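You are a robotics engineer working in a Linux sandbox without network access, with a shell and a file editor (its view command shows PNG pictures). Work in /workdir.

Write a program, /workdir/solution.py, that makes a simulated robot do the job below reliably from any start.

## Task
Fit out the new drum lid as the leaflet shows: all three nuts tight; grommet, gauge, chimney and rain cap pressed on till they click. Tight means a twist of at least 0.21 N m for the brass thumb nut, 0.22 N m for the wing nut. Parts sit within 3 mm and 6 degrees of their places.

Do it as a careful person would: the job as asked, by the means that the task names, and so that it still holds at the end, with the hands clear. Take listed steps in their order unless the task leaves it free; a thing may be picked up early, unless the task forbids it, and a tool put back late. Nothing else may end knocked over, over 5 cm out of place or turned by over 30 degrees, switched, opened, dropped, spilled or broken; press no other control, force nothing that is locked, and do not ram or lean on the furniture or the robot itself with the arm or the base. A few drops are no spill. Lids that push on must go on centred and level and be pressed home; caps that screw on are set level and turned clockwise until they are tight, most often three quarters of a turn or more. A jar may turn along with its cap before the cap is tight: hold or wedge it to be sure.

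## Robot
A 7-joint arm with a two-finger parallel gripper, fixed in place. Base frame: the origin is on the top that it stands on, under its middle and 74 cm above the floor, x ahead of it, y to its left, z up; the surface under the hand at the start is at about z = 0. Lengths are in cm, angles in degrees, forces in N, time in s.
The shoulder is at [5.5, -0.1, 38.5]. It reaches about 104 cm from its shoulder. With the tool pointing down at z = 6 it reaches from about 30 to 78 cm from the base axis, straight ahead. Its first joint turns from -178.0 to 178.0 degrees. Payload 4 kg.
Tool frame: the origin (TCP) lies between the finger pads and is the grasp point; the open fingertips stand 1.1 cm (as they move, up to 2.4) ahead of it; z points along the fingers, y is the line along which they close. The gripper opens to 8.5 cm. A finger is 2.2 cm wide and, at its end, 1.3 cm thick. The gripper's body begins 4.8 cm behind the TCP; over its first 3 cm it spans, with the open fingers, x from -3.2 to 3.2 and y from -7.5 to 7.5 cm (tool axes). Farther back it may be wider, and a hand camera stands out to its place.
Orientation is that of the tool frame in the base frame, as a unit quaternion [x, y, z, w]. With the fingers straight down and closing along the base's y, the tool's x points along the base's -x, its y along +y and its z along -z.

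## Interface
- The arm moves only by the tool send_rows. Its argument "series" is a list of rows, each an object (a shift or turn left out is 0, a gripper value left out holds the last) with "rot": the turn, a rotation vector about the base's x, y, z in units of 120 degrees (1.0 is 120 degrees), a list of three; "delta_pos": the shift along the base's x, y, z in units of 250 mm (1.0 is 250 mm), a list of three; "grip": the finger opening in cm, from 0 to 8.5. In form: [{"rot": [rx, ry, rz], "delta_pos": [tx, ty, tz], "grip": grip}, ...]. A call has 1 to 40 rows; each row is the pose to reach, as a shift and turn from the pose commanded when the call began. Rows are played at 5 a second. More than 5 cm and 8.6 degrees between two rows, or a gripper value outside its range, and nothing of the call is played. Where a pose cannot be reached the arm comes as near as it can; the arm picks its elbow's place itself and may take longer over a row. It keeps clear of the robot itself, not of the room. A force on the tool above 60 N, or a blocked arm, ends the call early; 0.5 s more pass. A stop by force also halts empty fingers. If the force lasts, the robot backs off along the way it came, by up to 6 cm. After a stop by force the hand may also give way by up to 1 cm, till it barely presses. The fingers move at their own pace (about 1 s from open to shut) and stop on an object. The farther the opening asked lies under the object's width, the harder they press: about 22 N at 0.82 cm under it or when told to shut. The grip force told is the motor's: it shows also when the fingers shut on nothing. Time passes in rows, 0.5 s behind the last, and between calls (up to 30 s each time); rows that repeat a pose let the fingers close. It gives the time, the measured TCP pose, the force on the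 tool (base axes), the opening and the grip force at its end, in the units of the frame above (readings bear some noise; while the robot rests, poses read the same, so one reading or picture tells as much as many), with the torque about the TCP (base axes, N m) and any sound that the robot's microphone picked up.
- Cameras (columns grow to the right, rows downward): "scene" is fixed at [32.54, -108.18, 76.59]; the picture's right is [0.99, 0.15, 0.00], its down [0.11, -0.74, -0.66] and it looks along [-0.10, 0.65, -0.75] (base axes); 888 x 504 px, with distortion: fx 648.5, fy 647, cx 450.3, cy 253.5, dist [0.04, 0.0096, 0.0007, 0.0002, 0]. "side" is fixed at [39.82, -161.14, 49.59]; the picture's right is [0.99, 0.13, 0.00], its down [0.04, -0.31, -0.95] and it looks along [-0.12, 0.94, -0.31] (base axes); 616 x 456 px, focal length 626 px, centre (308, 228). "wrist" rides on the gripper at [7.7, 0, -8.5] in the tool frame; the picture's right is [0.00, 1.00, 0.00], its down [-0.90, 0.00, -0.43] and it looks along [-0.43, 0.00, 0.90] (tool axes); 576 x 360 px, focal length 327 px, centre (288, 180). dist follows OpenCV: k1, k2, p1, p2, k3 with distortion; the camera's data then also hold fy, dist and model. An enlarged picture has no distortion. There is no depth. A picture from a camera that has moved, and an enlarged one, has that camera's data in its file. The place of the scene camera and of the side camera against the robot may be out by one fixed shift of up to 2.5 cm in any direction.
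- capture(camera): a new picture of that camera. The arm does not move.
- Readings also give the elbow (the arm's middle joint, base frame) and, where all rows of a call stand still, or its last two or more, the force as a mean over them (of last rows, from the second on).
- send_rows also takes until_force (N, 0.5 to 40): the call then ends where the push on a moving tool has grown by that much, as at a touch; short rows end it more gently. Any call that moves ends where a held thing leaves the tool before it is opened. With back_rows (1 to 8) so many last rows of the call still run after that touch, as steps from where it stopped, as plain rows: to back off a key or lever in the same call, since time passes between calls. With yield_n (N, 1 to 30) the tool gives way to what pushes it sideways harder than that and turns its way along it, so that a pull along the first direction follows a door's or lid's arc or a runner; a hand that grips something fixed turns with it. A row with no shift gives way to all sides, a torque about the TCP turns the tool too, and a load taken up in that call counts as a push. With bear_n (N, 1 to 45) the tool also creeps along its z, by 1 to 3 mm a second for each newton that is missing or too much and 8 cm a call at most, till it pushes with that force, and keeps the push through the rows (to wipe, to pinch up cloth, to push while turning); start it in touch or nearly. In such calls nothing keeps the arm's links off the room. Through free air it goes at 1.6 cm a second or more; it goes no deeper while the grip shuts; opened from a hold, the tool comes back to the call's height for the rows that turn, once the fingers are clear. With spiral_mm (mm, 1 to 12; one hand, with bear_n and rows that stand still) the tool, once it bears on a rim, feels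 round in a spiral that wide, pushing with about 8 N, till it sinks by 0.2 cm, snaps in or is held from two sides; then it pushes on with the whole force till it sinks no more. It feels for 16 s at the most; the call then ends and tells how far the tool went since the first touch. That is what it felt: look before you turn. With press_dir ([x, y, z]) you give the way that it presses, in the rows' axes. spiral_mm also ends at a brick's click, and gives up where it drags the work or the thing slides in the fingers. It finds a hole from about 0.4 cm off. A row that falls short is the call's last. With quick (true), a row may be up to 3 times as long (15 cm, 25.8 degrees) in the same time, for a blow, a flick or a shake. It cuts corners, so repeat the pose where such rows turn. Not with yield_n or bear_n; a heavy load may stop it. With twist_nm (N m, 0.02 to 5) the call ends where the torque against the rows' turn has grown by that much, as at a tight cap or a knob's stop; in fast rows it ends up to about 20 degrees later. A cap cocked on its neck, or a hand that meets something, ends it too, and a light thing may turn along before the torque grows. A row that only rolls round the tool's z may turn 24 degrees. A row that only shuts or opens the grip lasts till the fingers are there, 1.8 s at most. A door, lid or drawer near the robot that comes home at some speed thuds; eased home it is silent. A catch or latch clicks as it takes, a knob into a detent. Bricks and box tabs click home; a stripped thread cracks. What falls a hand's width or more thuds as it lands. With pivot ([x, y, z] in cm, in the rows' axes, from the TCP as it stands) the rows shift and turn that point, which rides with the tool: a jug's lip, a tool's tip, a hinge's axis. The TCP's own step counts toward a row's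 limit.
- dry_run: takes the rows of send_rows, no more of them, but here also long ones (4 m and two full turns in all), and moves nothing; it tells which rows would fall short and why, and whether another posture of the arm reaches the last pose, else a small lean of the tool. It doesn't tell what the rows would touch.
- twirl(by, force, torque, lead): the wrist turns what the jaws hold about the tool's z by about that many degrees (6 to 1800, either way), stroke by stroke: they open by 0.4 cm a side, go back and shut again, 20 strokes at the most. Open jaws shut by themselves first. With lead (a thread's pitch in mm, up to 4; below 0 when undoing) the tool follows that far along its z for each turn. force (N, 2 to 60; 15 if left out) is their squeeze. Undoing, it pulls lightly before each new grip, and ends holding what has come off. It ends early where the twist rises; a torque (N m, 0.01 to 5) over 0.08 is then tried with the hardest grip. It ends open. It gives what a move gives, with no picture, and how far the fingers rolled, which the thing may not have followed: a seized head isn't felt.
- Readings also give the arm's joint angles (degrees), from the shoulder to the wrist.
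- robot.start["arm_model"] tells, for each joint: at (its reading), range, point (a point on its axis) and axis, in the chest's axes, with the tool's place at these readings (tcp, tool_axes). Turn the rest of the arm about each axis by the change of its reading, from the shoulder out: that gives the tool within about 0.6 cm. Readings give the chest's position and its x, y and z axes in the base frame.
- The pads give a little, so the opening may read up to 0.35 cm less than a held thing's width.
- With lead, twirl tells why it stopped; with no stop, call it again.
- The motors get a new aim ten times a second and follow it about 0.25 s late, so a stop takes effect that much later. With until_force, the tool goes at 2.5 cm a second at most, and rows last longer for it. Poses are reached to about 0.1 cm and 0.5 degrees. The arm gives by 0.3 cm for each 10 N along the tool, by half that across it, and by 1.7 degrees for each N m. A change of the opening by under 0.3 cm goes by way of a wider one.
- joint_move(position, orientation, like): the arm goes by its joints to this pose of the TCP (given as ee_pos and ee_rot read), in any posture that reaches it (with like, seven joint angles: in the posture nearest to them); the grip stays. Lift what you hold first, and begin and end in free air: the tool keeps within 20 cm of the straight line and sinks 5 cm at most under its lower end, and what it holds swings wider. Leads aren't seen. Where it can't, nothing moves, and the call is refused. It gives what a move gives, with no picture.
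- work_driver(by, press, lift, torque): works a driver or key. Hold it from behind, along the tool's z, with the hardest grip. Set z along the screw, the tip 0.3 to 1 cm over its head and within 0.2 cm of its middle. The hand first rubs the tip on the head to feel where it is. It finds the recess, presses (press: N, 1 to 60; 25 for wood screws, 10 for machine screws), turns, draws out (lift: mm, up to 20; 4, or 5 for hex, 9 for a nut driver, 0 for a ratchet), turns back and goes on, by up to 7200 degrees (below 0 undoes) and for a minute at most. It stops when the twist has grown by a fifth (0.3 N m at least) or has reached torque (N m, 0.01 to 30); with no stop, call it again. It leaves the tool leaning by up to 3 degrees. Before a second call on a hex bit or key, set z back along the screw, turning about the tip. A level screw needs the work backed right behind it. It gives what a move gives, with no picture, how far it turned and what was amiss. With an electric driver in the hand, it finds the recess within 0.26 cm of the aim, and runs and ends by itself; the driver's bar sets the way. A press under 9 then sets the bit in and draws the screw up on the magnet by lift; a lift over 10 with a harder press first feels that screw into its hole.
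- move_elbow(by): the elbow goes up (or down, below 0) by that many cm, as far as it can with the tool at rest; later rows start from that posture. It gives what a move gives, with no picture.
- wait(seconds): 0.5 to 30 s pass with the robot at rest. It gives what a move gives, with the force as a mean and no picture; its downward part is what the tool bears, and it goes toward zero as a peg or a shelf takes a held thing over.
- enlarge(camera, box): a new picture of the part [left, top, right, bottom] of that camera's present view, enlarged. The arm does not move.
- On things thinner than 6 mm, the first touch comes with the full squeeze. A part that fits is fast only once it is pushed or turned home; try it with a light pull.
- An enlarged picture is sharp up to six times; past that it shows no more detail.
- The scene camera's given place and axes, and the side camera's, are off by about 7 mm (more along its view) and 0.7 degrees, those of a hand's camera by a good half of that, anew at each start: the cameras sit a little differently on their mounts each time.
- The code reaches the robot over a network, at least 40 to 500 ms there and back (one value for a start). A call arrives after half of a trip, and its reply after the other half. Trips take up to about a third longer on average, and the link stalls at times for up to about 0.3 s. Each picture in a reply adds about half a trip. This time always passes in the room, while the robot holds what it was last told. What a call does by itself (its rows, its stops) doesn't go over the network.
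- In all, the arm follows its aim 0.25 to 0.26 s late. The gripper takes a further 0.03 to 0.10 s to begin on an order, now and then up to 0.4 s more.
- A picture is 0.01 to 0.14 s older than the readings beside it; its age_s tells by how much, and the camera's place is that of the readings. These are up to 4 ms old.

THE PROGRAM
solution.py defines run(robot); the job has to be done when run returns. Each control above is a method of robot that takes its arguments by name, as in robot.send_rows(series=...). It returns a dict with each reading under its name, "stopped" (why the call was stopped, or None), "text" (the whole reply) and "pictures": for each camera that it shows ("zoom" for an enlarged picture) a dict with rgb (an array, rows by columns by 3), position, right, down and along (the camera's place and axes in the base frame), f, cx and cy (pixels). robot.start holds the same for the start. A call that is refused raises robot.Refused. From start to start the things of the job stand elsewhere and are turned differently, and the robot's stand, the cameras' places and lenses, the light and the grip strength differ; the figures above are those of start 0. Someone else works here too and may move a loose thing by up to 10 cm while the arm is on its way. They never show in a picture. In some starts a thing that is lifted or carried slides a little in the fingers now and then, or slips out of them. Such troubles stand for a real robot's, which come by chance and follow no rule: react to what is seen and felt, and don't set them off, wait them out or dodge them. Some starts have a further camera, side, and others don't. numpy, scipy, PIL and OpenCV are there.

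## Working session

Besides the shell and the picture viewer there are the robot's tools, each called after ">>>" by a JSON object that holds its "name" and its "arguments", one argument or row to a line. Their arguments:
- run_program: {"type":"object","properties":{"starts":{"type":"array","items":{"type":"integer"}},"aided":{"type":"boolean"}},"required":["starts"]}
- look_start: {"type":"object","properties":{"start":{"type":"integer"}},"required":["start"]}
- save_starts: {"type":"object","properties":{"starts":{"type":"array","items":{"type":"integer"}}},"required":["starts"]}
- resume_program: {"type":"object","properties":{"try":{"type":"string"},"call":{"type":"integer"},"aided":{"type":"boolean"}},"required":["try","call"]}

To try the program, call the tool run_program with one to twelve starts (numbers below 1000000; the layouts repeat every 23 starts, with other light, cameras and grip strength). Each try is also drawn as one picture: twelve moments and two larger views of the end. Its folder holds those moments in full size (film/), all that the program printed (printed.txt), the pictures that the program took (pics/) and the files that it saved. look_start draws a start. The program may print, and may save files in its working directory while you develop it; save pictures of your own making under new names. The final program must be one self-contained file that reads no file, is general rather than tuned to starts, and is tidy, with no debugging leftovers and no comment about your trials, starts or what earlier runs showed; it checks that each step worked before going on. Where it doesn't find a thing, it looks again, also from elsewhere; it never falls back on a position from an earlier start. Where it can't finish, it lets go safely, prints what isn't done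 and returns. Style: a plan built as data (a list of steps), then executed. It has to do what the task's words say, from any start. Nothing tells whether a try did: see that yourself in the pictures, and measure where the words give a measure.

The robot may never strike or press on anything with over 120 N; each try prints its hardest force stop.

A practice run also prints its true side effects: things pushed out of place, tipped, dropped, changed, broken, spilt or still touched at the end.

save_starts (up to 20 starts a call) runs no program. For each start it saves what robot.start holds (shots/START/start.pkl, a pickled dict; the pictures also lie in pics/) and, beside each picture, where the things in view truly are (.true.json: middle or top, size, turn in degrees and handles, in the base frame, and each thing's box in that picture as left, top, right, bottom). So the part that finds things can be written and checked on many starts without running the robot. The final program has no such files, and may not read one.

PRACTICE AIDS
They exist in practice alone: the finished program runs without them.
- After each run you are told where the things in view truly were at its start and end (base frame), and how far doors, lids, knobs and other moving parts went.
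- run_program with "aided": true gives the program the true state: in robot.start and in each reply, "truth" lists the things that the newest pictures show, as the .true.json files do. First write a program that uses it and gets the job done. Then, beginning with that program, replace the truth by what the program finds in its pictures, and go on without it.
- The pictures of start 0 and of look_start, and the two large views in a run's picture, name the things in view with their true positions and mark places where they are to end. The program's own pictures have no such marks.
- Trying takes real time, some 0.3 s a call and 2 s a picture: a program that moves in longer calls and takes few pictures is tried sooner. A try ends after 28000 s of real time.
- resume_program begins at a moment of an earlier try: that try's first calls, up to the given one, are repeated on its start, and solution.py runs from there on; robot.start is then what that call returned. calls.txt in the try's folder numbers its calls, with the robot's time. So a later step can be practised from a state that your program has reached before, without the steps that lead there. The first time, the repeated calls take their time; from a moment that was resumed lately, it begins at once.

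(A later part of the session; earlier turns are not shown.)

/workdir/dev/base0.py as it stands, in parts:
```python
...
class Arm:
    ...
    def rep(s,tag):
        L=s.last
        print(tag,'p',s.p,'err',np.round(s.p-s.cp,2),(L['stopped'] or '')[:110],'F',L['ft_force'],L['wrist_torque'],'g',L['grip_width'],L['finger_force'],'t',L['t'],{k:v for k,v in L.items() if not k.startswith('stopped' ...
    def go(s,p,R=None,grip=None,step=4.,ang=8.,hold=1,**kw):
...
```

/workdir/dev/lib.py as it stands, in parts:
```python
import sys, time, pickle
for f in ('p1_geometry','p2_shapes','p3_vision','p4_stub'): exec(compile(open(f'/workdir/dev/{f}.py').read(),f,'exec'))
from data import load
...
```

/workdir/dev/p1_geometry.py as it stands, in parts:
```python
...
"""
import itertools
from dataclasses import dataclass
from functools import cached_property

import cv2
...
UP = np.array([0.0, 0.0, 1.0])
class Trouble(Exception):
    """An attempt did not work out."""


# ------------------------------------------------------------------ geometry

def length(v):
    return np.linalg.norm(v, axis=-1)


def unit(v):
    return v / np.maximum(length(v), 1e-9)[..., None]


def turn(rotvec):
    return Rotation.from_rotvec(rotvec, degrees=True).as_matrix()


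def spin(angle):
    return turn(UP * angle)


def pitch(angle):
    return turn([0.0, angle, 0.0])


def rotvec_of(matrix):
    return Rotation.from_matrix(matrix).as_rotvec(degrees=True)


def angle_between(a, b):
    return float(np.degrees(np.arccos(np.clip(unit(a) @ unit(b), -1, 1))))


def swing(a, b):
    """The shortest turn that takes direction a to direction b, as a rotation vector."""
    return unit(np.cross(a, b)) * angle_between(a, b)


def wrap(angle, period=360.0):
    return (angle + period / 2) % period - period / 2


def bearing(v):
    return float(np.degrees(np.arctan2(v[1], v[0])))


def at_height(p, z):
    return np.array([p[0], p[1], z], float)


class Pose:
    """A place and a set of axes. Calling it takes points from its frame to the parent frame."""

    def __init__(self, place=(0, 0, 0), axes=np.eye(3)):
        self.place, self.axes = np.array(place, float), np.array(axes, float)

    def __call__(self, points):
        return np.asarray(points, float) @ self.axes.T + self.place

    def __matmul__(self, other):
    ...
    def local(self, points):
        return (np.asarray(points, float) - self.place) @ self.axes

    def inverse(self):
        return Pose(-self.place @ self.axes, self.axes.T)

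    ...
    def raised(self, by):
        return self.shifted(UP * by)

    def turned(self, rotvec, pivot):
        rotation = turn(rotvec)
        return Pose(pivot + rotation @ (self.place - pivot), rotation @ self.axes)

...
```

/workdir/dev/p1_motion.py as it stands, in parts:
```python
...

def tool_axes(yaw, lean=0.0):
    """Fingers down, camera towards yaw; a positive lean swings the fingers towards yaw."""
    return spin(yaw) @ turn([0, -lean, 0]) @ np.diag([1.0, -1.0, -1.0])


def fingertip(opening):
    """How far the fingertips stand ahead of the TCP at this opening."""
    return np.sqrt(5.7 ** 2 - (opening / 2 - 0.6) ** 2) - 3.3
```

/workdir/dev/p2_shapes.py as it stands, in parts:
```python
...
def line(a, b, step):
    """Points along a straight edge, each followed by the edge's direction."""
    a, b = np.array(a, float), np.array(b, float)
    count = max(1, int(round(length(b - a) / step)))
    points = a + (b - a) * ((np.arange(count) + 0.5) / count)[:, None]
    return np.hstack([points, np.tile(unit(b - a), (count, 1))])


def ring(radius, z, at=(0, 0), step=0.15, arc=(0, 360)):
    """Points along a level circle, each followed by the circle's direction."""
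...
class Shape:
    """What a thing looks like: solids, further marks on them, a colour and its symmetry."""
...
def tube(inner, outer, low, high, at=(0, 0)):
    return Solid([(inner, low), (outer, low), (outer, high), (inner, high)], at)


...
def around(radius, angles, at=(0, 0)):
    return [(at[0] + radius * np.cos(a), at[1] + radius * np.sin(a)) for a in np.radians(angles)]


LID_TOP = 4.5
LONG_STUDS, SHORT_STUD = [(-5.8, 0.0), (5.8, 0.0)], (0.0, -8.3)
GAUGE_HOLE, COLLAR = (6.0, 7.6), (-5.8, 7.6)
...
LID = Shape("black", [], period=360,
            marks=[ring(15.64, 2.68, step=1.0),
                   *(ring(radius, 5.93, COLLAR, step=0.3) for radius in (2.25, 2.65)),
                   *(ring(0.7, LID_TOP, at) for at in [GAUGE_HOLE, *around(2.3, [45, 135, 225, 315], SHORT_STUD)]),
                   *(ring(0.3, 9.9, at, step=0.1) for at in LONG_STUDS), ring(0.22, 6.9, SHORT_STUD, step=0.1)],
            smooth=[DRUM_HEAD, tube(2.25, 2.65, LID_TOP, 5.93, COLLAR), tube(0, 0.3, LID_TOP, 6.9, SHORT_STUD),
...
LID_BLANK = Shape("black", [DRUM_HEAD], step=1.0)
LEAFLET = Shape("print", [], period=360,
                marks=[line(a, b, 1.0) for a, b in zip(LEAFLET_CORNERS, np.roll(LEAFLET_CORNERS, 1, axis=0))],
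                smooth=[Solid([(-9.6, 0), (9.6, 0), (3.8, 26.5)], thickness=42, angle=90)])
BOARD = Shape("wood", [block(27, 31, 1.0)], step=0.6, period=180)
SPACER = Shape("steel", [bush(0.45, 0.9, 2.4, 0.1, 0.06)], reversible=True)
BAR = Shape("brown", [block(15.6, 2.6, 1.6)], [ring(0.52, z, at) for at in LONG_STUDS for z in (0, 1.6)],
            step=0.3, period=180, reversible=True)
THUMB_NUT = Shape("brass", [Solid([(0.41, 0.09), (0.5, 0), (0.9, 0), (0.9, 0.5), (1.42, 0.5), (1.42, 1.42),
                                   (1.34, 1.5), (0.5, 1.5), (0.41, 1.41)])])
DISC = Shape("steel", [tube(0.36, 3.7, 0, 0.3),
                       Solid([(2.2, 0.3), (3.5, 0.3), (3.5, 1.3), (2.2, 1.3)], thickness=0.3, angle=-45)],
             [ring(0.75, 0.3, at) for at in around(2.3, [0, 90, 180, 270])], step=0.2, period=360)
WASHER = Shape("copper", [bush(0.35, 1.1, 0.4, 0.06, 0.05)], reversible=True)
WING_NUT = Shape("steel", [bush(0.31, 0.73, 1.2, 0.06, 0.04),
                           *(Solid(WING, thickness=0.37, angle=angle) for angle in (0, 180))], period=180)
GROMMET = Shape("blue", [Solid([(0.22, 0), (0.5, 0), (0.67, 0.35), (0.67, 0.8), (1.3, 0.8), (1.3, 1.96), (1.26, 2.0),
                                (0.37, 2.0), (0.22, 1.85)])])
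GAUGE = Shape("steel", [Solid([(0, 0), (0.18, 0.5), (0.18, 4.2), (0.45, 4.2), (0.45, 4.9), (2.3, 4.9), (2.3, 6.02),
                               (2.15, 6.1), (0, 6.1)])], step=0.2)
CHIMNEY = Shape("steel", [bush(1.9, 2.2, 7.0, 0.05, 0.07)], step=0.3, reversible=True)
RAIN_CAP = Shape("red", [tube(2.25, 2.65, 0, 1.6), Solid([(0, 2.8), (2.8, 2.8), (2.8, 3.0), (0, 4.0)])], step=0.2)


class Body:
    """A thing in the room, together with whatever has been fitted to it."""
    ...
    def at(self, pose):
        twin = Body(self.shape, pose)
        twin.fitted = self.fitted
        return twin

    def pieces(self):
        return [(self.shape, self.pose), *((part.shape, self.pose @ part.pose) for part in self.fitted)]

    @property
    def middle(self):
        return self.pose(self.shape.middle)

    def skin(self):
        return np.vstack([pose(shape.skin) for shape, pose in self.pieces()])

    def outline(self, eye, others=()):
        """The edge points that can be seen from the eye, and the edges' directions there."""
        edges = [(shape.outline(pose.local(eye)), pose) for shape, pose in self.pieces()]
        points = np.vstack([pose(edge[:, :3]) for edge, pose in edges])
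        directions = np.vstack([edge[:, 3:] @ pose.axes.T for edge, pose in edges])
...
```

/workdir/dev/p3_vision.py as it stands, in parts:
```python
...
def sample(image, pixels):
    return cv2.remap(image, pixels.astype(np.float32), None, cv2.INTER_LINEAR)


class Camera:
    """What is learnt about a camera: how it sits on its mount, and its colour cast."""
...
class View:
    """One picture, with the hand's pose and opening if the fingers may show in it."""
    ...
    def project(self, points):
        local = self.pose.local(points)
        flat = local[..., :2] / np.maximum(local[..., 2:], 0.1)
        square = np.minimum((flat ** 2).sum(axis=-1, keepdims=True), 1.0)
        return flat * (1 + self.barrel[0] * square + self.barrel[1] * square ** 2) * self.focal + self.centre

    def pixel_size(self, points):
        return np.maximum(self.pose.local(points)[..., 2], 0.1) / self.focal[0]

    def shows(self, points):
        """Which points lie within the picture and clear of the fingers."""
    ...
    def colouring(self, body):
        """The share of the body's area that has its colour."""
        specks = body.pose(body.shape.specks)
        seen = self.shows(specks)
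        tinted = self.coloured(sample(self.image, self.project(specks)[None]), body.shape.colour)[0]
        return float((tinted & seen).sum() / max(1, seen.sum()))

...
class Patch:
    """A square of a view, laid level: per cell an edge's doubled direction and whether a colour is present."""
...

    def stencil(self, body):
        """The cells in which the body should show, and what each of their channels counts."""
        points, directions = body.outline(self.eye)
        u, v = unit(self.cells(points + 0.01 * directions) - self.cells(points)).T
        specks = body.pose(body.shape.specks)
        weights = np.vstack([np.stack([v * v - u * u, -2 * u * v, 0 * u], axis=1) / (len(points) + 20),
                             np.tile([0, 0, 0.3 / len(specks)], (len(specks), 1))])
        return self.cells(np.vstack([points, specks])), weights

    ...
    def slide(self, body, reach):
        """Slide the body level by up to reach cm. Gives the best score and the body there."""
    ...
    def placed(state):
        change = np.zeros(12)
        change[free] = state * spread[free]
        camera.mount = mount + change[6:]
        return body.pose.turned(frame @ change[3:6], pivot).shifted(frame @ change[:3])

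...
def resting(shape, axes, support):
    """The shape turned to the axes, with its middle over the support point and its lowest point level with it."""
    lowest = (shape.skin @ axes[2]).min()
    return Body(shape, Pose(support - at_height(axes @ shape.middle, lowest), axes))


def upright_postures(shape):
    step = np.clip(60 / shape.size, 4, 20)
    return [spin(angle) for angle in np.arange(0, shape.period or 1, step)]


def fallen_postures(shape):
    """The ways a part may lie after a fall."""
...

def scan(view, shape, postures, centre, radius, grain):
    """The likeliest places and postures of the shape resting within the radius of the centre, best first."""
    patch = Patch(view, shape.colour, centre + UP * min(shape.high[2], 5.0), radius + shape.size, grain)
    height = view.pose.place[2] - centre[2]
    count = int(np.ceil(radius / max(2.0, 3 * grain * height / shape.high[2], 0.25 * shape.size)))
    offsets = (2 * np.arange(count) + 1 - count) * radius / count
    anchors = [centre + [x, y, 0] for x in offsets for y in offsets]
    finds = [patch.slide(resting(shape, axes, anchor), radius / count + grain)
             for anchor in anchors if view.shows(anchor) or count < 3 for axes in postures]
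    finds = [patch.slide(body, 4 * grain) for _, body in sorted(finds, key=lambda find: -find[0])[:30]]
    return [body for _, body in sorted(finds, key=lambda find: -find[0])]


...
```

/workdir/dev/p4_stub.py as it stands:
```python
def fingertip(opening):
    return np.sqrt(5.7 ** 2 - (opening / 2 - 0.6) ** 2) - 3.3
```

View /tmp/a.png

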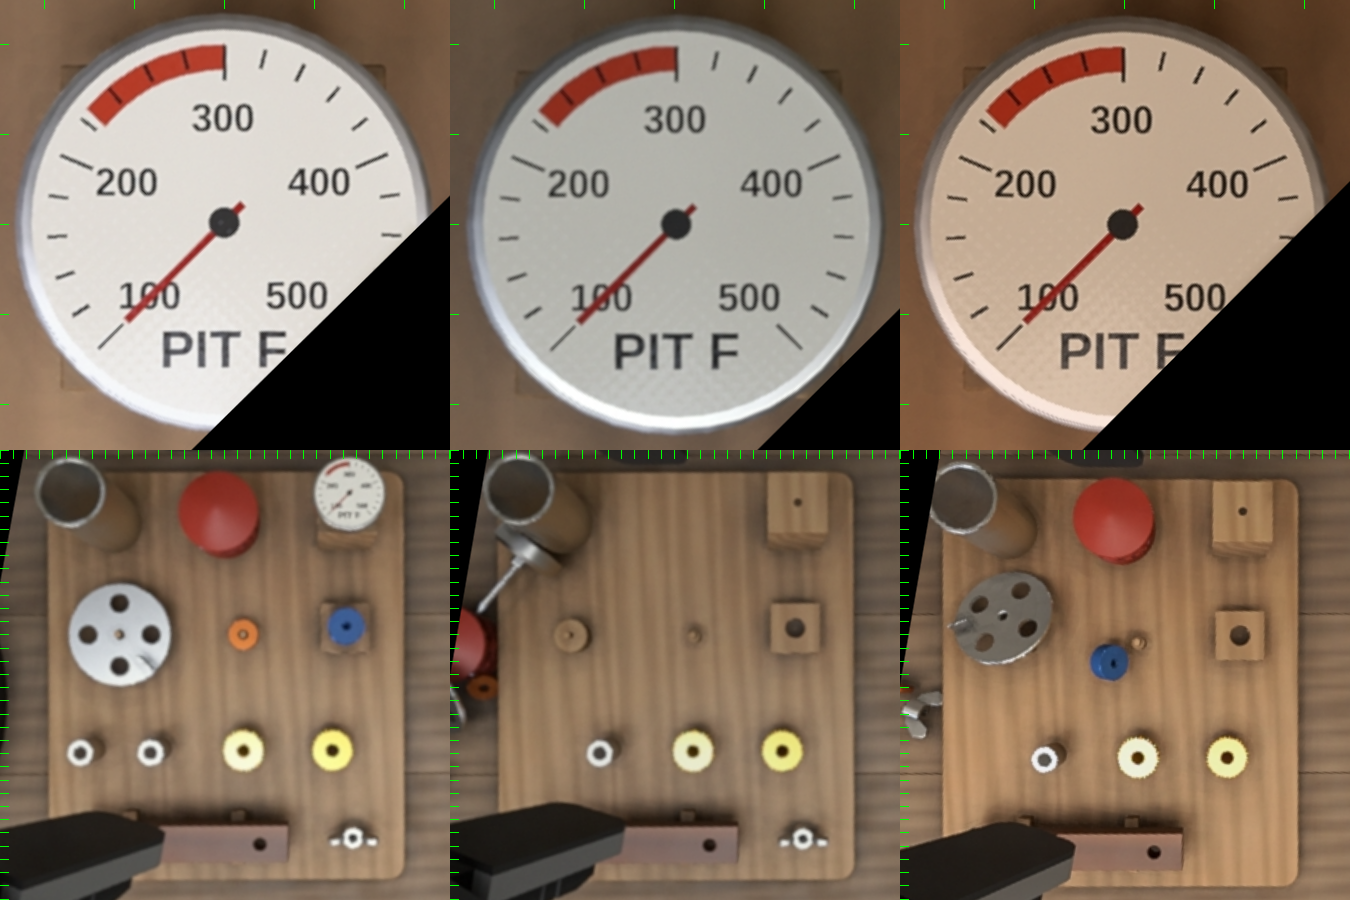

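```bash
cd /workdir/dev; rm -f p1_motion.py p4_stub.py base0.py
python3 - <<'E'
s=open('p1_geometry.py').read()
s=s.replace("from functools import cached_property\n","from functools import lru_cache\n").replace("import itertools\n","")
s=s.replace('''    """An attempt did not work out."""
''','''    """An attempt did not work out."""


class Impasse(Exception):
    """A step cannot be done."""
''')
s=s.replace('''class Pose:
''','''def tool_axes(yaw, lean=0.0):
    """Fingers down, camera towards yaw; a positive lean swings the fingers towards yaw."""
    return spin(yaw) @ pitch(-lean) @ np.diag([1.0, -1.0, -1.0])


def fingertip(opening):
    """How far the fingertips stand ahead of the TCP at this opening."""
    return np.sqrt(5.7 ** 2 - (opening / 2 - 0.6) ** 2) - 3.3


class Pose:
''')
s=s.replace('''    @property
    def tilt(self):
        return angle_between(self.axes[:, 2], UP)
''','''    def levelled(self, pivot):
        return self.turned(swing(self.axes[:, 2], UP), pivot)

    def towards(self, goal, step):
        """Poses on the straight way to the goal, no more than step cm and 8 degrees apart."""
        shift, rotvec = goal.place - self.place, rotvec_of(goal.axes @ self.axes.T)
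        count = int(max(length(shift) / step, length(rotvec) / 8)) + 1
        return [Pose(self.place + shift * k / count, turn(rotvec * k / count) @ self.axes) for k in range(1, count + 1)]

    @property
    def tilt(self):
        return angle_between(self.axes[:, 2], UP)

    @property
    def yaw(self):
        return bearing(self.levelled(self.place).axes[:, 0])
''')
open('p1_geometry.py','w').write(s)

s=open('p2_shapes.py').read()
s=s.replace('''                               (2.15, 6.1), (0, 6.1)])], step=0.2)''','''                               (2.15, 6.1), (0, 6.1)])],
              [*(ring(radius, 6.1, step=0.1, arc=(90, 140)) for radius in (1.72, 1.98)),
               *(line((-0.15 + side, -0.15 - side, 6.1), (-1.05 + side, -1.05 - side, 6.1), 0.1) for side in (-0.03, 0.03))],
              step=0.2, period=360)''')
open('p2_shapes.py','w').write(s)

s=open('p3_vision.py').read()
a=s.index('def scan(')
s=s[:a]+'''def scan(view, shape, postures, centre, radius, grain, ground=None, known=()):
    """The likeliest places and postures of the shape resting within the radius of the centre, best first."""
    patch = Patch(view, shape.colour, centre + UP * min(shape.high[2], 5.0), radius + shape.size, grain)
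    for body in known:
        patch.blank(body)
    height = view.pose.place[2] - centre[2]
    count = int(np.ceil(radius / max(2.0, 3 * grain * height / shape.high[2], 0.25 * shape.size)))
    offsets = (2 * np.arange(count) + 1 - count) * radius / count
    anchors = np.array([centre + [x, y, 0] for x in offsets for y in offsets])
    if ground:
        anchors[:, 2] = ground.height(anchors)
    finds = [patch.slide(resting(shape, axes, anchor), radius / count + grain)
             for anchor in anchors if view.shows(anchor) or count < 3 for axes in postures]
    return [body for _, body in ranked([patch.slide(body, 4 * grain) for _, body in ranked(finds)[:60]])]


def ranked(finds):
    return sorted(finds, key=lambda find: -find[0])


def alike(a, b):
    """Whether two poses of a shape are nearly the same."""
    return (length(a.middle - b.middle) < 0.3 * a.shape.size
            and angle_between(a.pose.axes[:, 2], b.pose.axes[:, 2]) < 15
            and (a.shape not in (BAR, WING_NUT) or abs(a.pose.axes[:, 0] @ b.pose.axes[:, 0]) > 0.96))


def polish(views, body, others, window):
    """Fit a body whose pose is roughly known. One that is about level is taken as level unless that fits worse."""
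    windows, twist = np.geomspace(window, 0.06, 6), 10 if body.shape.period else 0
    best = refine(views, body, [0.6, 0.6, 0.6, 10, 10, twist], others, body.pose.axes, windows)
    for start in (body, best[1]):
        if start.pose.tilt < 12:
            level = start.at(start.pose.levelled(start.middle))
            quality, level = refine(views, level, [0.6, 0.6, 0.6, 0, 0, twist], others, windows=windows)
            best = ranked([best, (1.1 * quality, level)])[0]
    return best


def pin_down(views, guesses, others, grain, keep):
    """Settle the height of the guesses, which stem from the first view, fit them to all views and rank them."""
    eye, finds, tried = views[0].pose.place, [], []
    for guess in guesses:
        if len(tried) == keep or any(alike(guess, earlier) for earlier in tried):
            continue
        tried.append(guess)
        patches = [Patch(view, guess.shape.colour, guess.middle, guess.shape.size + 3, grain) for view in views[1:]]
        ray, floor = (eye - guess.middle) / (eye - guess.middle)[2], guess.skin()[:, 2].min()
        rises = np.arange(-floor - 0.2, max(6.0 - floor, 2.0), 2.5 * grain)
        body = max((guess.at(guess.pose.shifted(ray * rise)) for rise in rises),
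                   key=lambda body: sum(patch.score(body) for patch in patches))
        quality, body = polish(views, body, others, 4 * grain)
        finds.append((quality * min(1.0, 0.3 + 3 * views[0].colouring(body)), body))
    return ranked(finds)


def orient(views, body):
    """Turn a round body about its axis till its marks agree best with the views."""
    patches = [Patch(view, body.shape.colour, body.middle, body.shape.size, 0.04) for view in views]
    twins = [body.at(body.pose @ Pose(axes=spin(angle))) for angle in range(0, 360, 3)]
    return max(twins, key=lambda twin: sum(patch.score(twin) for patch in patches))


'''
s=s.replace('''    def stencil(self, body):''','''    def blank(self, body):
        """Wipe out the cells in which a known body shows."""
        hull = cv2.convexHull(np.round(self.cells(body.skin())).astype(np.int32))
        cv2.fillConvexPoly(self.maps, hull, (0, 0, 0))
        cv2.polylines(self.maps, [hull], True, (0, 0, 0), 3)

    def stencil(self, body):''')
open('p3_vision.py','w').write(s)
E
cat > p4_arm.py <<'E'
# ------------------------------------------------------------------ the arm

WIDE_OPEN = 8.5
NO_LOAD = np.zeros((0, 3))


def cuboids(boxes, step):
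    """Points on the faces of boxes, given by their x, y and z ranges, and of their mirror images across y = 0."""
    faces = []
    for box in boxes:
        ticks = [np.linspace(low, high, int((high - low) / step) + 2) for low, high in box]
        for k in range(3):
            faces.append(np.stack(np.meshgrid(*ticks[:k], box[k], *ticks[k + 1:]), axis=-1).reshape(-1, 3))
    return np.vstack([*faces, np.vstack(faces) * [1, -1, 1]])


@lru_cache
def hand_model(opening):
    """Points on the fingers, and on the linkage, palm, camera and wrist, in the tool frame."""
    tip, inner = fingertip(opening), opening / 2
    fingers = cuboids([((-1.1, 1.1), (inner, inner + 1.3), (tip - 2.0, tip)),
                       ((-1.1, 1.1), (inner, inner + 2.2), (tip - 4.5, tip - 2.0))], 0.4)
    bulk = cuboids([((-2.0, 2.0), (0, max(inner + 3.5, 6.0)), (-4.8, tip - 4.5)),
                    ((-3.2, 3.2), (0, 7.5), (-7.8, -4.8)),
                    ((-4.7, 9.5), (0, 4.7), (-12.0, -7.3)),
                    ((-4.7, 4.7), (0, 4.7), (-24.0, -12.0))], 1.5)
    return fingers, bulk


class Relief:
    """How high things stand over each spot of the table, with their outlines grown by a little, more or much."""
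    CELL, COUNT = 0.2, 700

    def __init__(self, bodies):
        self.corner = bodies[0].pose.place[:2] - self.CELL * self.COUNT / 2
        heights = np.zeros((self.COUNT, self.COUNT), np.float32)
        for body in bodies:
            skin = body.skin()
            np.maximum.at(heights, self.cells(skin), skin[:, 2].astype(np.float32))
        self.maps = [cv2.dilate(heights, cv2.getStructuringElement(cv2.MORPH_ELLIPSE, (n, n))) for n in (3, 11, 27)]

    def cells(self, points):
        return tuple(np.clip((points[..., :2] - self.corner) / self.CELL, 0, self.COUNT - 1).astype(int).T)

    def height(self, points, growth=0):
        return self.maps[growth][self.cells(points)]

    def gap(self, points, growth=0):
        return float((points[:, 2] - self.height(points, growth)).min())

    def clearance(self, tool, opening):
        """How much lower the hand could go without touching."""
        fingers, bulk = hand_model(opening)
        return min(self.gap(tool(fingers)), self.gap(tool(bulk), 1) - 0.4)

    def headroom(self, tool, opening, load=NO_LOAD):
        """How far the hand has to rise before it may travel."""
        return max(0.0, 2.0 - self.gap(tool(np.vstack([*hand_model(opening), load])), 2))


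class Arm:
    """Moves, forces and pictures."""

    def __init__(self, robot):
        self.robot, self.state, self.sounds = robot, dict(robot.start), []
        self.holding, self.load = False, NO_LOAD
        model, chest = robot.start["arm_model"], robot.start["chest position"]
        _, self.shoulder, _, elbow, _, wrist, _ = np.add(model["point"], chest)
        self.links = length(np.diff([self.shoulder, elbow, wrist, np.add(model["tcp"], chest)], axis=0))
        self.camera = Camera()
        self.sight = View(robot.start["pictures"]["wrist"], self.camera)
        self.eye = self.pose.inverse() @ self.sight.nominal

    @property
    def pose(self):
        return Pose(self.state["ee_pos"], Rotation.from_quat(self.state["ee_rot"]).as_matrix())

    @property
    def opening(self):
        return float(np.clip(round(self.state["grip_width"], 1), 0.0, WIDE_OPEN))

    @property
    def roll(self):
        return self.state["joint angles"][6]

    def azimuth(self, point):
        return bearing(point - self.shoulder)

    def posture(self, tool):
        """With the elbow up: the wrist's distance from the shoulder, and its twist, bend and roll."""
        upper, fore, hand = self.links
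        wrist = tool.place - hand * tool.axes[:, 2] - self.shoulder
        span, side = length(wrist), unit(np.cross(UP, wrist))
        along = np.clip((upper ** 2 + span ** 2 - fore ** 2) / (2 * span), -upper, upper)
        forearm = unit(wrist) * (span - along) - np.cross(unit(wrist), side) * np.sqrt(upper ** 2 - along ** 2)
        hinge = unit(np.cross(forearm, tool.axes[:, 2]))
        roll = bearing([-hinge @ tool.axes[:, 1], -hinge @ tool.axes[:, 0]])
        return span, angle_between(hinge, side), angle_between(forearm, tool.axes[:, 2]), roll

    def strain(self, tool):
        """How awkward a pose is for the arm; infinite if it is out of reach."""
        span, twist, bend, roll = self.posture(tool)
        if not 26.3 < span < 71.5 or twist > 110 or not 4 < bend < 110 or abs(roll) > 150:
            return np.inf
        excess = [(29 - span) / 2, (span - 69.5) / 2, (twist - 70) / 30, (18 - bend) / 10, (bend - 95) / 10, (abs(roll) - 90) / 40]
        return float(np.maximum(excess, 0).sum())

    def act(self, control, **arguments):
        """Use a control. Gives the reason why it stopped, if it did."""
        reply = getattr(self.robot, control)(**arguments)
        self.state.update(reply)
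        self.sounds.append(str(reply.get("heard", "")))
        stopped = reply["stopped"] or ""
        if self.holding and ("left the tool" in stopped or self.opening < 0.5):
            self.holding, self.load = False, NO_LOAD
            raise Trouble("the part slipped out of the fingers")
        if any("out of reach" in key for key in reply):
            raise Trouble("a pose was out of reach")
        return stopped

    def follow(self, poses, grip=None, **limit):
        """Go through the poses. Tells whether the limit on force or twist ended the move."""
        for first in range(0, len(poses), 40):
            here = self.pose
            rows = [{"delta_pos": ((pose.place - here.place) / 25).tolist(),
                     "rot": (rotvec_of(pose.axes @ here.axes.T) / 120).tolist(),
                     **({} if grip is None else {"grip": float(grip)})} for pose in poses[first:first + 40]]
            stopped = self.act("send_rows", series=rows, **limit)
            if stopped and not limit:
                raise Trouble(f"the arm was stopped: {stopped}")
            if stopped:
                return True
        return False

    def move(self, goal, step=3.0, grip=None):
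        self.follow([*self.pose.towards(goal, step), goal], grip)

    def settle(self, goal):
        """Move to a near pose and correct what is left over."""
        for _ in range(3):
            self.move(goal, 1.0)
            if length(self.pose.place - goal.place) < 0.04:
                return

    def feel(self, goal, step, force):
        """Move straight to the goal or to a touch. Tells whether it was a touch."""
        return self.follow([*self.pose.towards(goal, step), goal], until_force=force)

    def force(self):
        self.follow([self.pose] * 3)
        return np.array(self.state["mean force"])

    def grip(self, opening):
        self.holding, self.load = False, NO_LOAD
        self.follow([self.pose] * 2, grip=min(opening, WIDE_OPEN))

    def route(self, start, goal):
        """Poses from start to goal along which the wrist stays within its range of roll."""
        ends = []
        for pose, roll in ((start, self.roll), (goal, self.posture(goal)[3])):
            lean = swing(-UP, pose.axes[:, 2])
            yaw = bearing(turn(-lean) @ pose.axes[:, 0]) - self.azimuth(pose.place)
            ends.append([*pose.place, *lean, roll + wrap(yaw - roll)])
        change = np.diff(ends, axis=0)[0]
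        count = int(max(length(change[:3]) / 2.9, (length(change[3:6]) + abs(change[6]) + length(change[:2])) / 7)) + 2
        return [Pose(state[:3], turn(state[3:6]) @ tool_axes(state[6] + self.azimuth(state[:3])))
                for state in np.linspace(*ends, count)]

    def travel(self, goal, relief, grip=None):
        """Rise, cross over everything that is in the way and come down to the goal."""
        poses, opening = self.route(self.pose, goal), max(self.opening, grip or 0.0)
        heights = np.array([pose.place[2] + relief.headroom(pose, opening, self.load) for pose in poses])
        heights = np.minimum(np.maximum.accumulate(heights), np.maximum.accumulate(heights[::-1])[::-1])
        index = np.arange(len(poses))
        heights = (heights - 2.5 * abs(index - index[:, None])).max(axis=1)
        way = [Pose(at_height(pose.place, z), pose.axes) for pose, z in zip(poses, heights)]
        if heights[0] > self.pose.place[2] + 0.3:
            self.follow(self.pose.towards(way[0], 3.0))
        way = [self.pose, *way[1:], way[-1], goal]
        self.follow([*(pose for a, b in zip(way, way[1:]) for pose in a.towards(b, 4.0)), goal], grip)

    def picture(self, point=None, half=0.0):
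        """The hand camera's view, or an enlarged view that reaches half cm each way from the point."""
        if point is None:
            picture = self.robot.capture(camera="wrist")["pictures"]["wrist"]
        else:
            self.sight.nominal = self.pose @ self.eye
            size = np.array(self.sight.image.shape[1::-1], float)
            span = size * np.clip(2 * half / self.sight.pixel_size(point) / size[1], 1 / 6, 1.0)
            corner = np.clip(self.sight.project(point) - span / 2, 0, size - span)
            box = [int(v) for v in (*corner, *(corner + span))]
            picture = self.robot.enlarge(camera="wrist", box=box)["pictures"]["zoom"]
        return View(picture, self.camera, (self.pose, self.opening))


E
cat > p5_job.py <<'E'
# ------------------------------------------------------------------ the workbench

CONVINCING = 0.45
# Radius of the post or block in which a part is kept on the board, and how far that reaches above the part's foot.
HOLDERS = {DISC: (1.2, 0.0), WASHER: (0.55, 0.0), GROMMET: (2.4, 0.8), GAUGE: (2.4, 4.2)}
PLAINEST_FIRST = [RAIN_CAP, BAR, DISC, GAUGE, GROMMET, THUMB_NUT, WASHER, CHIMNEY, WING_NUT, SPACER]


class Bench:
    """What is known of the things on the table, and the ways to look at them."""

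    def __init__(self, arm):
        self.arm, self.lid, self.board = arm, None, None
        self.fixtures, self.loose = [], []

    def bodies(self, but=None):
        return [self.lid, *(part for part in self.loose if part is not but and part.pose)]

    def relief(self, but=None):
        return Relief([*self.bodies(but), self.board, *self.fixtures])

    def stances(self, point, distance, relief, sides, heading):
        """The handiest tool poses from which the camera looks at the point, one for each sideways offset."""
        options = []
        for yaw in range(-60, 61, 20):
            for lean in range(-25, 46, 5):
                axes = tool_axes(self.arm.azimuth(point) + heading + yaw, lean)
                poses = [Pose(point - axes @ self.arm.eye([side * distance, 0, distance]), axes) for side in sides]
                cost = abs(yaw) / 40 + abs(lean - 12) / 30 + max(self.arm.strain(pose) for pose in poses)
                options.append((cost, poses))
        for cost, poses in sorted(options, key=lambda option: option[0]):
            if cost < np.inf and not any(relief.headroom(pose, WIDE_OPEN, self.arm.load) for pose in poses):
                return poses
        if distance < 50:
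            return self.stances(point, distance + 5, relief, sides, heading)
        raise Trouble("there is no room to look from")

    def look(self, point, distance, half=None, sides=(-0.2, 0.2), heading=0.0):
        """Views of the point from two sides, enlarged if half is given."""
        relief, views = self.relief(), []
        poses = self.stances(point, distance, relief, sides, heading)
        for pose in sorted(poses, key=lambda pose: length(pose.place - self.arm.pose.place)):
            self.arm.travel(pose, relief, None if self.arm.holding else WIDE_OPEN)
            views.append(self.arm.picture(point, half) if half else self.arm.picture())
        return views

    def survey(self, shapes):
        """Get the lay of the table from the scene camera, then measure it with the hand camera."""
        scene = View(self.arm.robot.start["pictures"]["scene"], Camera())
        for _ in range(3):
            self.lid = scan(scene, LID_BLANK, [np.eye(3)], at_height(self.arm.pose.place, 0), 60, 0.5)[0]
            hint = self.lid.pose.place
            self.board = scan(scene, BOARD, upright_postures(BOARD), hint, 45, 0.5)[0]
            leaflet = scan(scene, LEAFLET, upright_postures(LEAFLET)[::2], hint, 45, 0.7)[0]
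            self.fixtures = [leaflet]
            if self.find_lid():
                break
            scene = View(self.arm.robot.capture(camera="scene")["pictures"]["scene"], Camera())
        else:
            raise Impasse("the lid was not found")
        self.calibrate()
        offset = self.lid.pose.place - hint
        self.fixtures = [leaflet.at(leaflet.pose.shifted(offset) @ Pose([0, y, 0])) for y in (-2.0, 0.0)]
        self.board.pose = self.board.pose.shifted(offset)
        self.take_stock(shapes)

    def find_lid(self):
        """Look for the lid from well above where it is thought to be. Tells whether it was found."""
        centre = at_height(self.lid.pose.place, 0)
        view, = self.look(centre + UP * LID_TOP, 33, sides=[0])
        lid = Body(LID)
        lid.fitted = self.lid.fitted
        patch = Patch(view, LID.colour, centre + UP * LID_TOP, 32, 0.2)
        score, lid = ranked([patch.slide(lid.at(Pose(centre, spin(yaw))), 13) for yaw in range(0, 360, 3)])[0]
        if score > 0.4:
            self.lid = refine([view], lid, [1, 1, 0, 0, 0, 3], windows=(1.0, 0.6, 0.3, 0.2))[1]
        return score > 0.4

    def calibrate(self):
        """Learn the hand camera's seat and colour cast from views of the lid."""
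        top = self.lid.pose(UP * LID_TOP)
        views = [self.look(top, distance, sides=[0], heading=heading)[0]
                 for heading, distance in ((0, 33), (-70, 33), (0, 21), (70, 33))]
        quality, self.lid = refine(views, self.lid, [1, 1, 0.03, 0, 0, 3], mount_leeway=[0.5] * 6,
                                   windows=(1.0, 0.7, 0.5, 0.3, 0.2, 0.12, 0.1))
        paint = views[0].project(self.lid.pose(ring(11.5, LID_TOP)[:, :3]))
        grey = np.median(sample(views[0].image, paint[None])[0], axis=0)
        self.arm.camera.cast = (grey / grey.mean()).astype(np.float32)

    def take_stock(self, shapes):
        """Find the board and the parts on it. A part that is not made out is left to be sought later."""
        views = self.look(self.board.middle, 42, sides=(-0.12, 0.12))
        board = scan(views[0], BOARD, upright_postures(BOARD), self.board.pose.place, 8, 0.3)[0]
        self.board = refine(views, board, [1, 1, 0, 0, 0, 3], windows=(1.0, 0.6, 0.3, 0.15))[1]
        for shape in sorted(shapes, key=PLAINEST_FIRST.index):
            known = self.bodies()[1:]
            guesses = scan(views[0], shape, upright_postures(shape), self.board.pose(UP * 1.5), 20, 0.1, known=known)
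            quality, part = pin_down(views, guesses, known, 0.1, 5)[0]
            self.loose.append(part if quality > 0.35 else Body(shape))
            if quality > 0.35 and shape in HOLDERS and part.pose.place[2] > 0.8:
                radius, height = HOLDERS[shape]
                holder = Shape("wood", [tube(0, radius, 0, part.pose.place[2] + height - 0.2)])
                self.fixtures.append(Body(holder, Pose(at_height(part.middle, 0))))

    def follow_lid(self, views, others=()):
        """Bring the lid's pose up to date. Tells whether the views bear it out."""
        quality, lid = refine(views, self.lid, [0.4, 0.4, 0, 0, 0, 2], others, windows=(0.6, 0.4, 0.25, 0.15, 0.1, 0.07))
        if quality > 0.35:
            self.lid = lid
        return quality > 0.35

    def inspect(self, part, guess):
        """Take a close look at a guess. If the part is there, note its pose and give the views."""
        shape, others = part.shape, self.bodies(but=part)
        views = self.look(guess.middle, max(22.0, 1.8 * shape.size), 0.6 * shape.size + 1.5)
        quality, found = polish(views, guess, others, 0.4)
        if quality < CONVINCING + 0.1:
            foot = at_height(guess.middle, guess.skin()[:, 2].min())
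            postures = upright_postures(shape) + fallen_postures(shape)
            guesses = scan(views[0], shape, postures, foot, 2.0, 0.06, known=others[1:])
            quality, found = ranked([(quality, found), *pin_down(views, guesses, others, 0.06, 6)])[0]
        if quality > 0.3 and shape.period == 360:
            quality, found = ranked([(quality, found), polish(views, orient(views, found), others, 0.15)])[0]
        if quality < CONVINCING or any(length(found.middle - other.middle) < 1.0 for other in others[1:]):
            return None
        part.pose = found.pose
        return views

    def locate(self, part):
        """Measure where the part is; if it is not where it was, seek it in ever wider circles. Gives close views."""
        last = part.middle if part.pose else self.board.middle
        views = part.pose and part.skin()[:, 2].min() < self.relief(but=part).height(last, 1) + 1.5 and self.inspect(part, part)
        if views:
            return views
        part.pose = None
        ground = Relief([Body(LID_BLANK, self.lid.pose), self.board])
        middle = (self.lid.middle + self.board.middle) / 2
        outskirts = [at_height(place, 0) for place in around(28, range(0, 360, 60), middle)]
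        places = sorted([self.lid.middle, middle, self.board.middle], key=lambda place: length(place - last))
        for place, distance, radius in [(last, 28, 9), *((place, 40, 17) for place in places + outskirts)]:
            centre, others = at_height(place, ground.height(place)), self.bodies()
            try:
                overview = self.look(centre, distance, sides=(-0.15, 0.15))
            except Trouble:
                continue
            postures = upright_postures(part.shape) + fallen_postures(part.shape)
            guesses = scan(overview[0], part.shape, postures, centre, radius, 0.1, ground, others[1:])
            for quality, guess in pin_down(overview, guesses, others, 0.1, 12)[:2]:
                views = quality > 0.3 and self.inspect(part, guess)
                if views:
                    return views
        raise Impasse("the part was not found")


# ------------------------------------------------------------------ grasps

@dataclass(frozen=True)
class Grip:
    """Where the pads take a part: its width there, the height on its axis, and how far the tips may go past that."""
    width: float
    height: float
    depth: float
    headings: tuple = ()


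GRIPS = {
    SPACER: [Grip(1.8, 1.3, 0.6)],
    BAR: [Grip(2.6, 0.8, 0.6, (0, 180))],
    THUMB_NUT: [Grip(2.85, 0.95, 0.6)],
    DISC: [Grip(7.4, 0.15, 0.35)],
    WASHER: [Grip(2.2, 0.2, 0.35)],
    WING_NUT: [Grip(1.45, 0.8, 0.6, (0, 180)), Grip(3.8, 1.45, 0.7, (90, 270))],
    GROMMET: [Grip(2.6, 1.4, 0.4)],
    GAUGE: [Grip(4.6, 5.5, 0.7)],
    CHIMNEY: [Grip(4.4, 5.0, 1.2)],
    RAIN_CAP: [Grip(5.6, 2.3, 1.5)],
}
LEANS = [0, *(sign * lean for lean in (4, 8, 12, 16, 20, 25, *range(30, 180, 8)) for sign in (-1, 1))]
GAPE = 1.4


@dataclass
class Grasp:
    """A way to take a part that lies at a pose: hand is the tool's pose in the part's frame."""
    pose: Pose
    grip: Grip
    hand: Pose
    heading: float
    lean: float
    cost: float

    @property
    def opening(self):
        return min(self.grip.width + GAPE, WIDE_OPEN)


def slant(tool):
    return angle_between(tool.axes[:, 2], -UP)


class Planner:
    """Chooses how to take a part so that it can also be put where it is wanted."""

    def __init__(self, bench, part):
        self.arm, self.board, self.part = bench.arm, bench.board, part
        self.relief, self.emptied = bench.relief(), bench.relief(but=part)

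    def grasps(self):
        """All grasps that come from above and are within reach, handiest first."""
        shape, poses, found = self.part.shape, [self.part.pose], []
        if shape.reversible:
            poses.append(self.part.pose @ Pose(UP * shape.high[2], turn([180, 0, 0])))
        for pose in poses:
            level = bearing(pose.axes[2]) if pose.tilt > 2 else 0.0
            for grip in GRIPS[shape]:
                for heading in grip.headings or level + np.arange(0, 360, 15):
                    for lean in LEANS:
                        axes = tool_axes(heading, lean)
                        _, slope, down = pose.axes[2] @ axes
                        for share in (1.0, 0.7, 0.4, 0.15) if down < -0.46 and abs(slope) < 0.45 else ():
                            hand = Pose(UP * grip.height + axes[:, 2] * (grip.depth * share - fingertip(grip.width)), axes)
                            cost = slant(pose @ hand) / 15 + 3 * (1 - share) + 5 * abs(slope) + GRIPS[shape].index(grip)
                            found.append(Grasp(pose, grip, hand, heading, lean, cost + self.arm.strain(pose @ hand)))
        return sorted((grasp for grasp in found if grasp.cost < np.inf), key=lambda grasp: grasp.cost)

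    def effort(self, grasp, pose, relief, slack=0.0):
        """What it costs to have the hand on the part at this pose and to rise from there; infinite if it cannot be."""
        tool = pose @ grasp.hand
        strain = self.arm.strain(tool)
        if strain == np.inf or min(relief.clearance(tool, grasp.opening),
                                   self.emptied.clearance(tool, grasp.grip.width)) < -slack:
            return np.inf
        rise = self.emptied.headroom(tool, grasp.opening, grasp.hand.local(self.part.shape.specks))
        return max(strain, self.arm.strain(tool.raised(rise + 1.0)))

    def best(self, targets, slack):
        """The cheapest pair of a grasp and one of the (extra cost, pose) targets offered for it, or None."""
        best, least = None, np.inf
        for grasp in self.grasps():
            if grasp.cost >= least:
                break
            start = grasp.cost + self.effort(grasp, grasp.pose, self.relief, 0.05) / 2
            for extra, pose in targets(grasp) if start < least else ():
                cost = start + extra + slant(pose @ grasp.hand) / 15 + length(rotvec_of(pose.axes @ grasp.pose.axes.T)) / 120
                if cost < least:
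                    cost += self.effort(grasp, pose, self.emptied, slack)
                if cost < least:
                    best, least = (grasp, pose), cost
        return best

    def direct(self, goal, turns, slack):
        """Straight to the goal, turned about its axis by one of the (extra cost, angle) turns."""
        targets = [(extra, goal @ Pose(axes=spin(angle))) for extra, angle in turns]
        return self.best(lambda grasp: targets if abs(grasp.lean) < 62 else (), slack)

    def layover(self):
        """To a free spot on the board, more upright than the part is now or else lying across the arm's way."""
        shape, free = self.part.shape, []
        for spot in self.board.pose([(x, y, 1.0) for x in range(-10, 11, 4) for y in range(-12, 13, 4)]):
            surround = spot + np.vstack([ring(share * (shape.size / 2 + 1), 0)[:, :3] for share in (0.3, 0.65, 1.0)])
            if self.emptied.gap(surround) > -0.1:
                free.append(spot)
        tilts = [90] if shape in (GROMMET, GAUGE) else [0, 40, 90]

        def targets(grasp):
            for tilt in (tilt for tilt in tilts if abs(abs(grasp.lean) - tilt) < 62):
                for spot in free:
                    for side in (-90, 90):
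                        axes = spin(self.arm.azimuth(spot) + side) @ pitch(np.copysign(tilt, grasp.lean)) @ spin(-grasp.heading)
                        yield tilt / 10, resting(shape, axes, spot).pose
        return self.best(targets, 0.3)


# ------------------------------------------------------------------ the work

PROBES = [(0, 0), (0, 0), *around(0.13, [0, 180, 90, 270]), *around(0.25, range(30, 390, 60))]


class Fitter:
    """Carries out the steps of the plan."""

    def __init__(self, robot):
        self.arm = Arm(robot)
        self.bench = Bench(self.arm)
        self.held, self.origin, self.placed = None, None, {}

    def goal(self, step):
        return self.bench.lid.pose @ Pose([*step.spot, step.seat])

    def in_place(self, part, step):
        offset = self.goal(step).inverse() @ part.pose
        if part.shape.reversible and offset.tilt > 90:
            offset = offset @ Pose(UP * part.shape.high[2], turn([180, 0, 0]))
        return (length(offset.place[:2]) < 0.5 and -0.3 < offset.place[2] < 0.3 + step.thread and offset.tilt < 5
                and (not step.period or abs(wrap(offset.yaw, step.period)) < 3))

    def fit(self, step):
        """Get a part to its place on the lid, pressed home if the step asks for it."""
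        bench = self.bench
        part = min((part for part in bench.loose if part.shape is step.shape),
                   key=lambda part: length(part.middle - bench.lid.middle) if part.pose else np.inf)
        fast = not step.press
        for _ in range(10):
            try:
                views = bench.locate(part)
                if fast and self.in_place(part, step):
                    bench.loose.remove(part)
                    part.pose = Pose([*step.spot, step.seat], spin(part.pose.yaw - bench.lid.pose.yaw))
                    bench.lid.fitted.append(part)
                    self.placed[step.spot] = part
                    return
                fast = self.transfer(part, step, views) or not step.press
            except Trouble as trouble:
                print(f"{step.name}: {trouble}; trying again")
                self.back_off()
        raise Impasse("too many attempts failed")

    def transfer(self, part, step, views):
        """Take the part to its place, or lay it down for a better grasp. Tells whether it clicked home."""
        planner = Planner(self.bench, part)
        turns = [(0.0, angle) for angle in range(0, 360, step.period or 15)]
        if part.shape is GAUGE:
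            turns = [(6.0 * bool(angle), angle) for _, angle in turns]
        direct = planner.direct(self.goal(step), turns, 0.05 if step.press else 0.35)
        choice = direct or planner.layover()
        if not choice:
            raise Impasse("the part lies where the hand cannot take it")
        grasp, target = choice
        self.pick(part, grasp, views, planner)
        if not direct:
            self.set_down(target @ grasp.hand)
            return False
        self.insert(step, self.goal(step).inverse() @ target, planner.emptied)
        fast = step.press and self.press()
        self.let_go()
        return fast

    def pick(self, part, grasp, views, planner):
        """Check once more from just above that the part is there, take it and draw it clear."""
        arm, part.pose = self.arm, grasp.pose
        tool = part.pose @ grasp.hand
        arm.travel(tool.raised(planner.relief.headroom(tool, grasp.opening)), planner.relief, grasp.opening)
        near, others = arm.picture(part.middle, 0.6 * part.shape.size + 1.0), self.bench.bodies(but=part)
        if refine([near], part, [0.1, 0.1, 0.1, 0, 0, 0], others)[0] < 0.25:
            raise Trouble("the part is no longer where it was")
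        leeway = [0.2, 0.2, 0.2, 0, 0, 2 if part.shape.period else 0]
        part.pose = refine([*views, near], part, leeway, others, part.pose.axes, (0.2, 0.12, 0.08, 0.06))[1].pose
        tool = part.pose @ grasp.hand
        arm.feel(tool.raised(0.5), 0.5, 5.0)
        if arm.feel(tool, 0.12, 2.5):
            if arm.pose.place[2] > tool.place[2] + 0.45:
                raise Trouble("the fingers met something on the way down")
            tool = arm.pose.raised(0.05 + fingertip(grasp.grip.width) - fingertip(grasp.opening))
        arm.settle(tool)
        self.origin = arm.pose
        arm.grip(0.0)
        if abs(arm.opening - grasp.grip.width) > 0.45:
            arm.grip(grasp.opening)
            raise Trouble("the fingers missed the part")
        held = grasp.hand.inverse().shifted((part.pose @ grasp.hand).local(self.origin.place) * [-1, 0, -1])
        self.held, arm.holding, arm.load = (part, held), True, held(part.shape.specks)
        if arm.feel(arm.pose.raised(planner.emptied.headroom(arm.pose, grasp.opening, arm.load)), 0.5, 12.0):
            raise Trouble("the part is stuck")

    def check_hold(self, view):
        """Measure how the part sits between the pads: as expected, unless another pose fits clearly better."""
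        part, held = self.held
        tool, others = self.arm.pose, [self.bench.lid]
        expected = part.at(tool @ held)
        quality, body = refine([view], expected, [0.05, 0.03, 0.05, 0.3, 0.7, 0.3], others, tool.axes, (0.15, 0.1, 0.06))
        shifted = [expected.pose.turned(tool.axes[:, 1] * angle, tool(UP * 1.5)).shifted(-UP * drop)
                   for angle in (0, -8, 8, -18, 18) for drop in (0.0, 0.35, 0.7, 1.1)]
        rival, other = ranked([refine([view], part.at(pose), [0.3, 0.05, 0.3, 0.5, 6, 0.5], others, tool.axes)
                               for pose in shifted])[0]
        if rival > 1.25 * quality:
            quality, body = rival, other
        self.held = part, tool.inverse() @ body.pose
        return body

    def insert(self, step, target, relief):
        """Line the part up over its place, feel for the way in and lower it."""
        arm, bench, rise = self.arm, self.bench, step.mouth - step.seat
        for probe in PROBES:
            hover = (self.goal(step) @ target).raised(rise + 2.5) @ self.held[1].inverse()
            if length(arm.pose.place - hover.place) > 4.0:
                arm.travel(hover, relief)
            else:
                arm.move(hover, 1.0)
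            part, held = self.held
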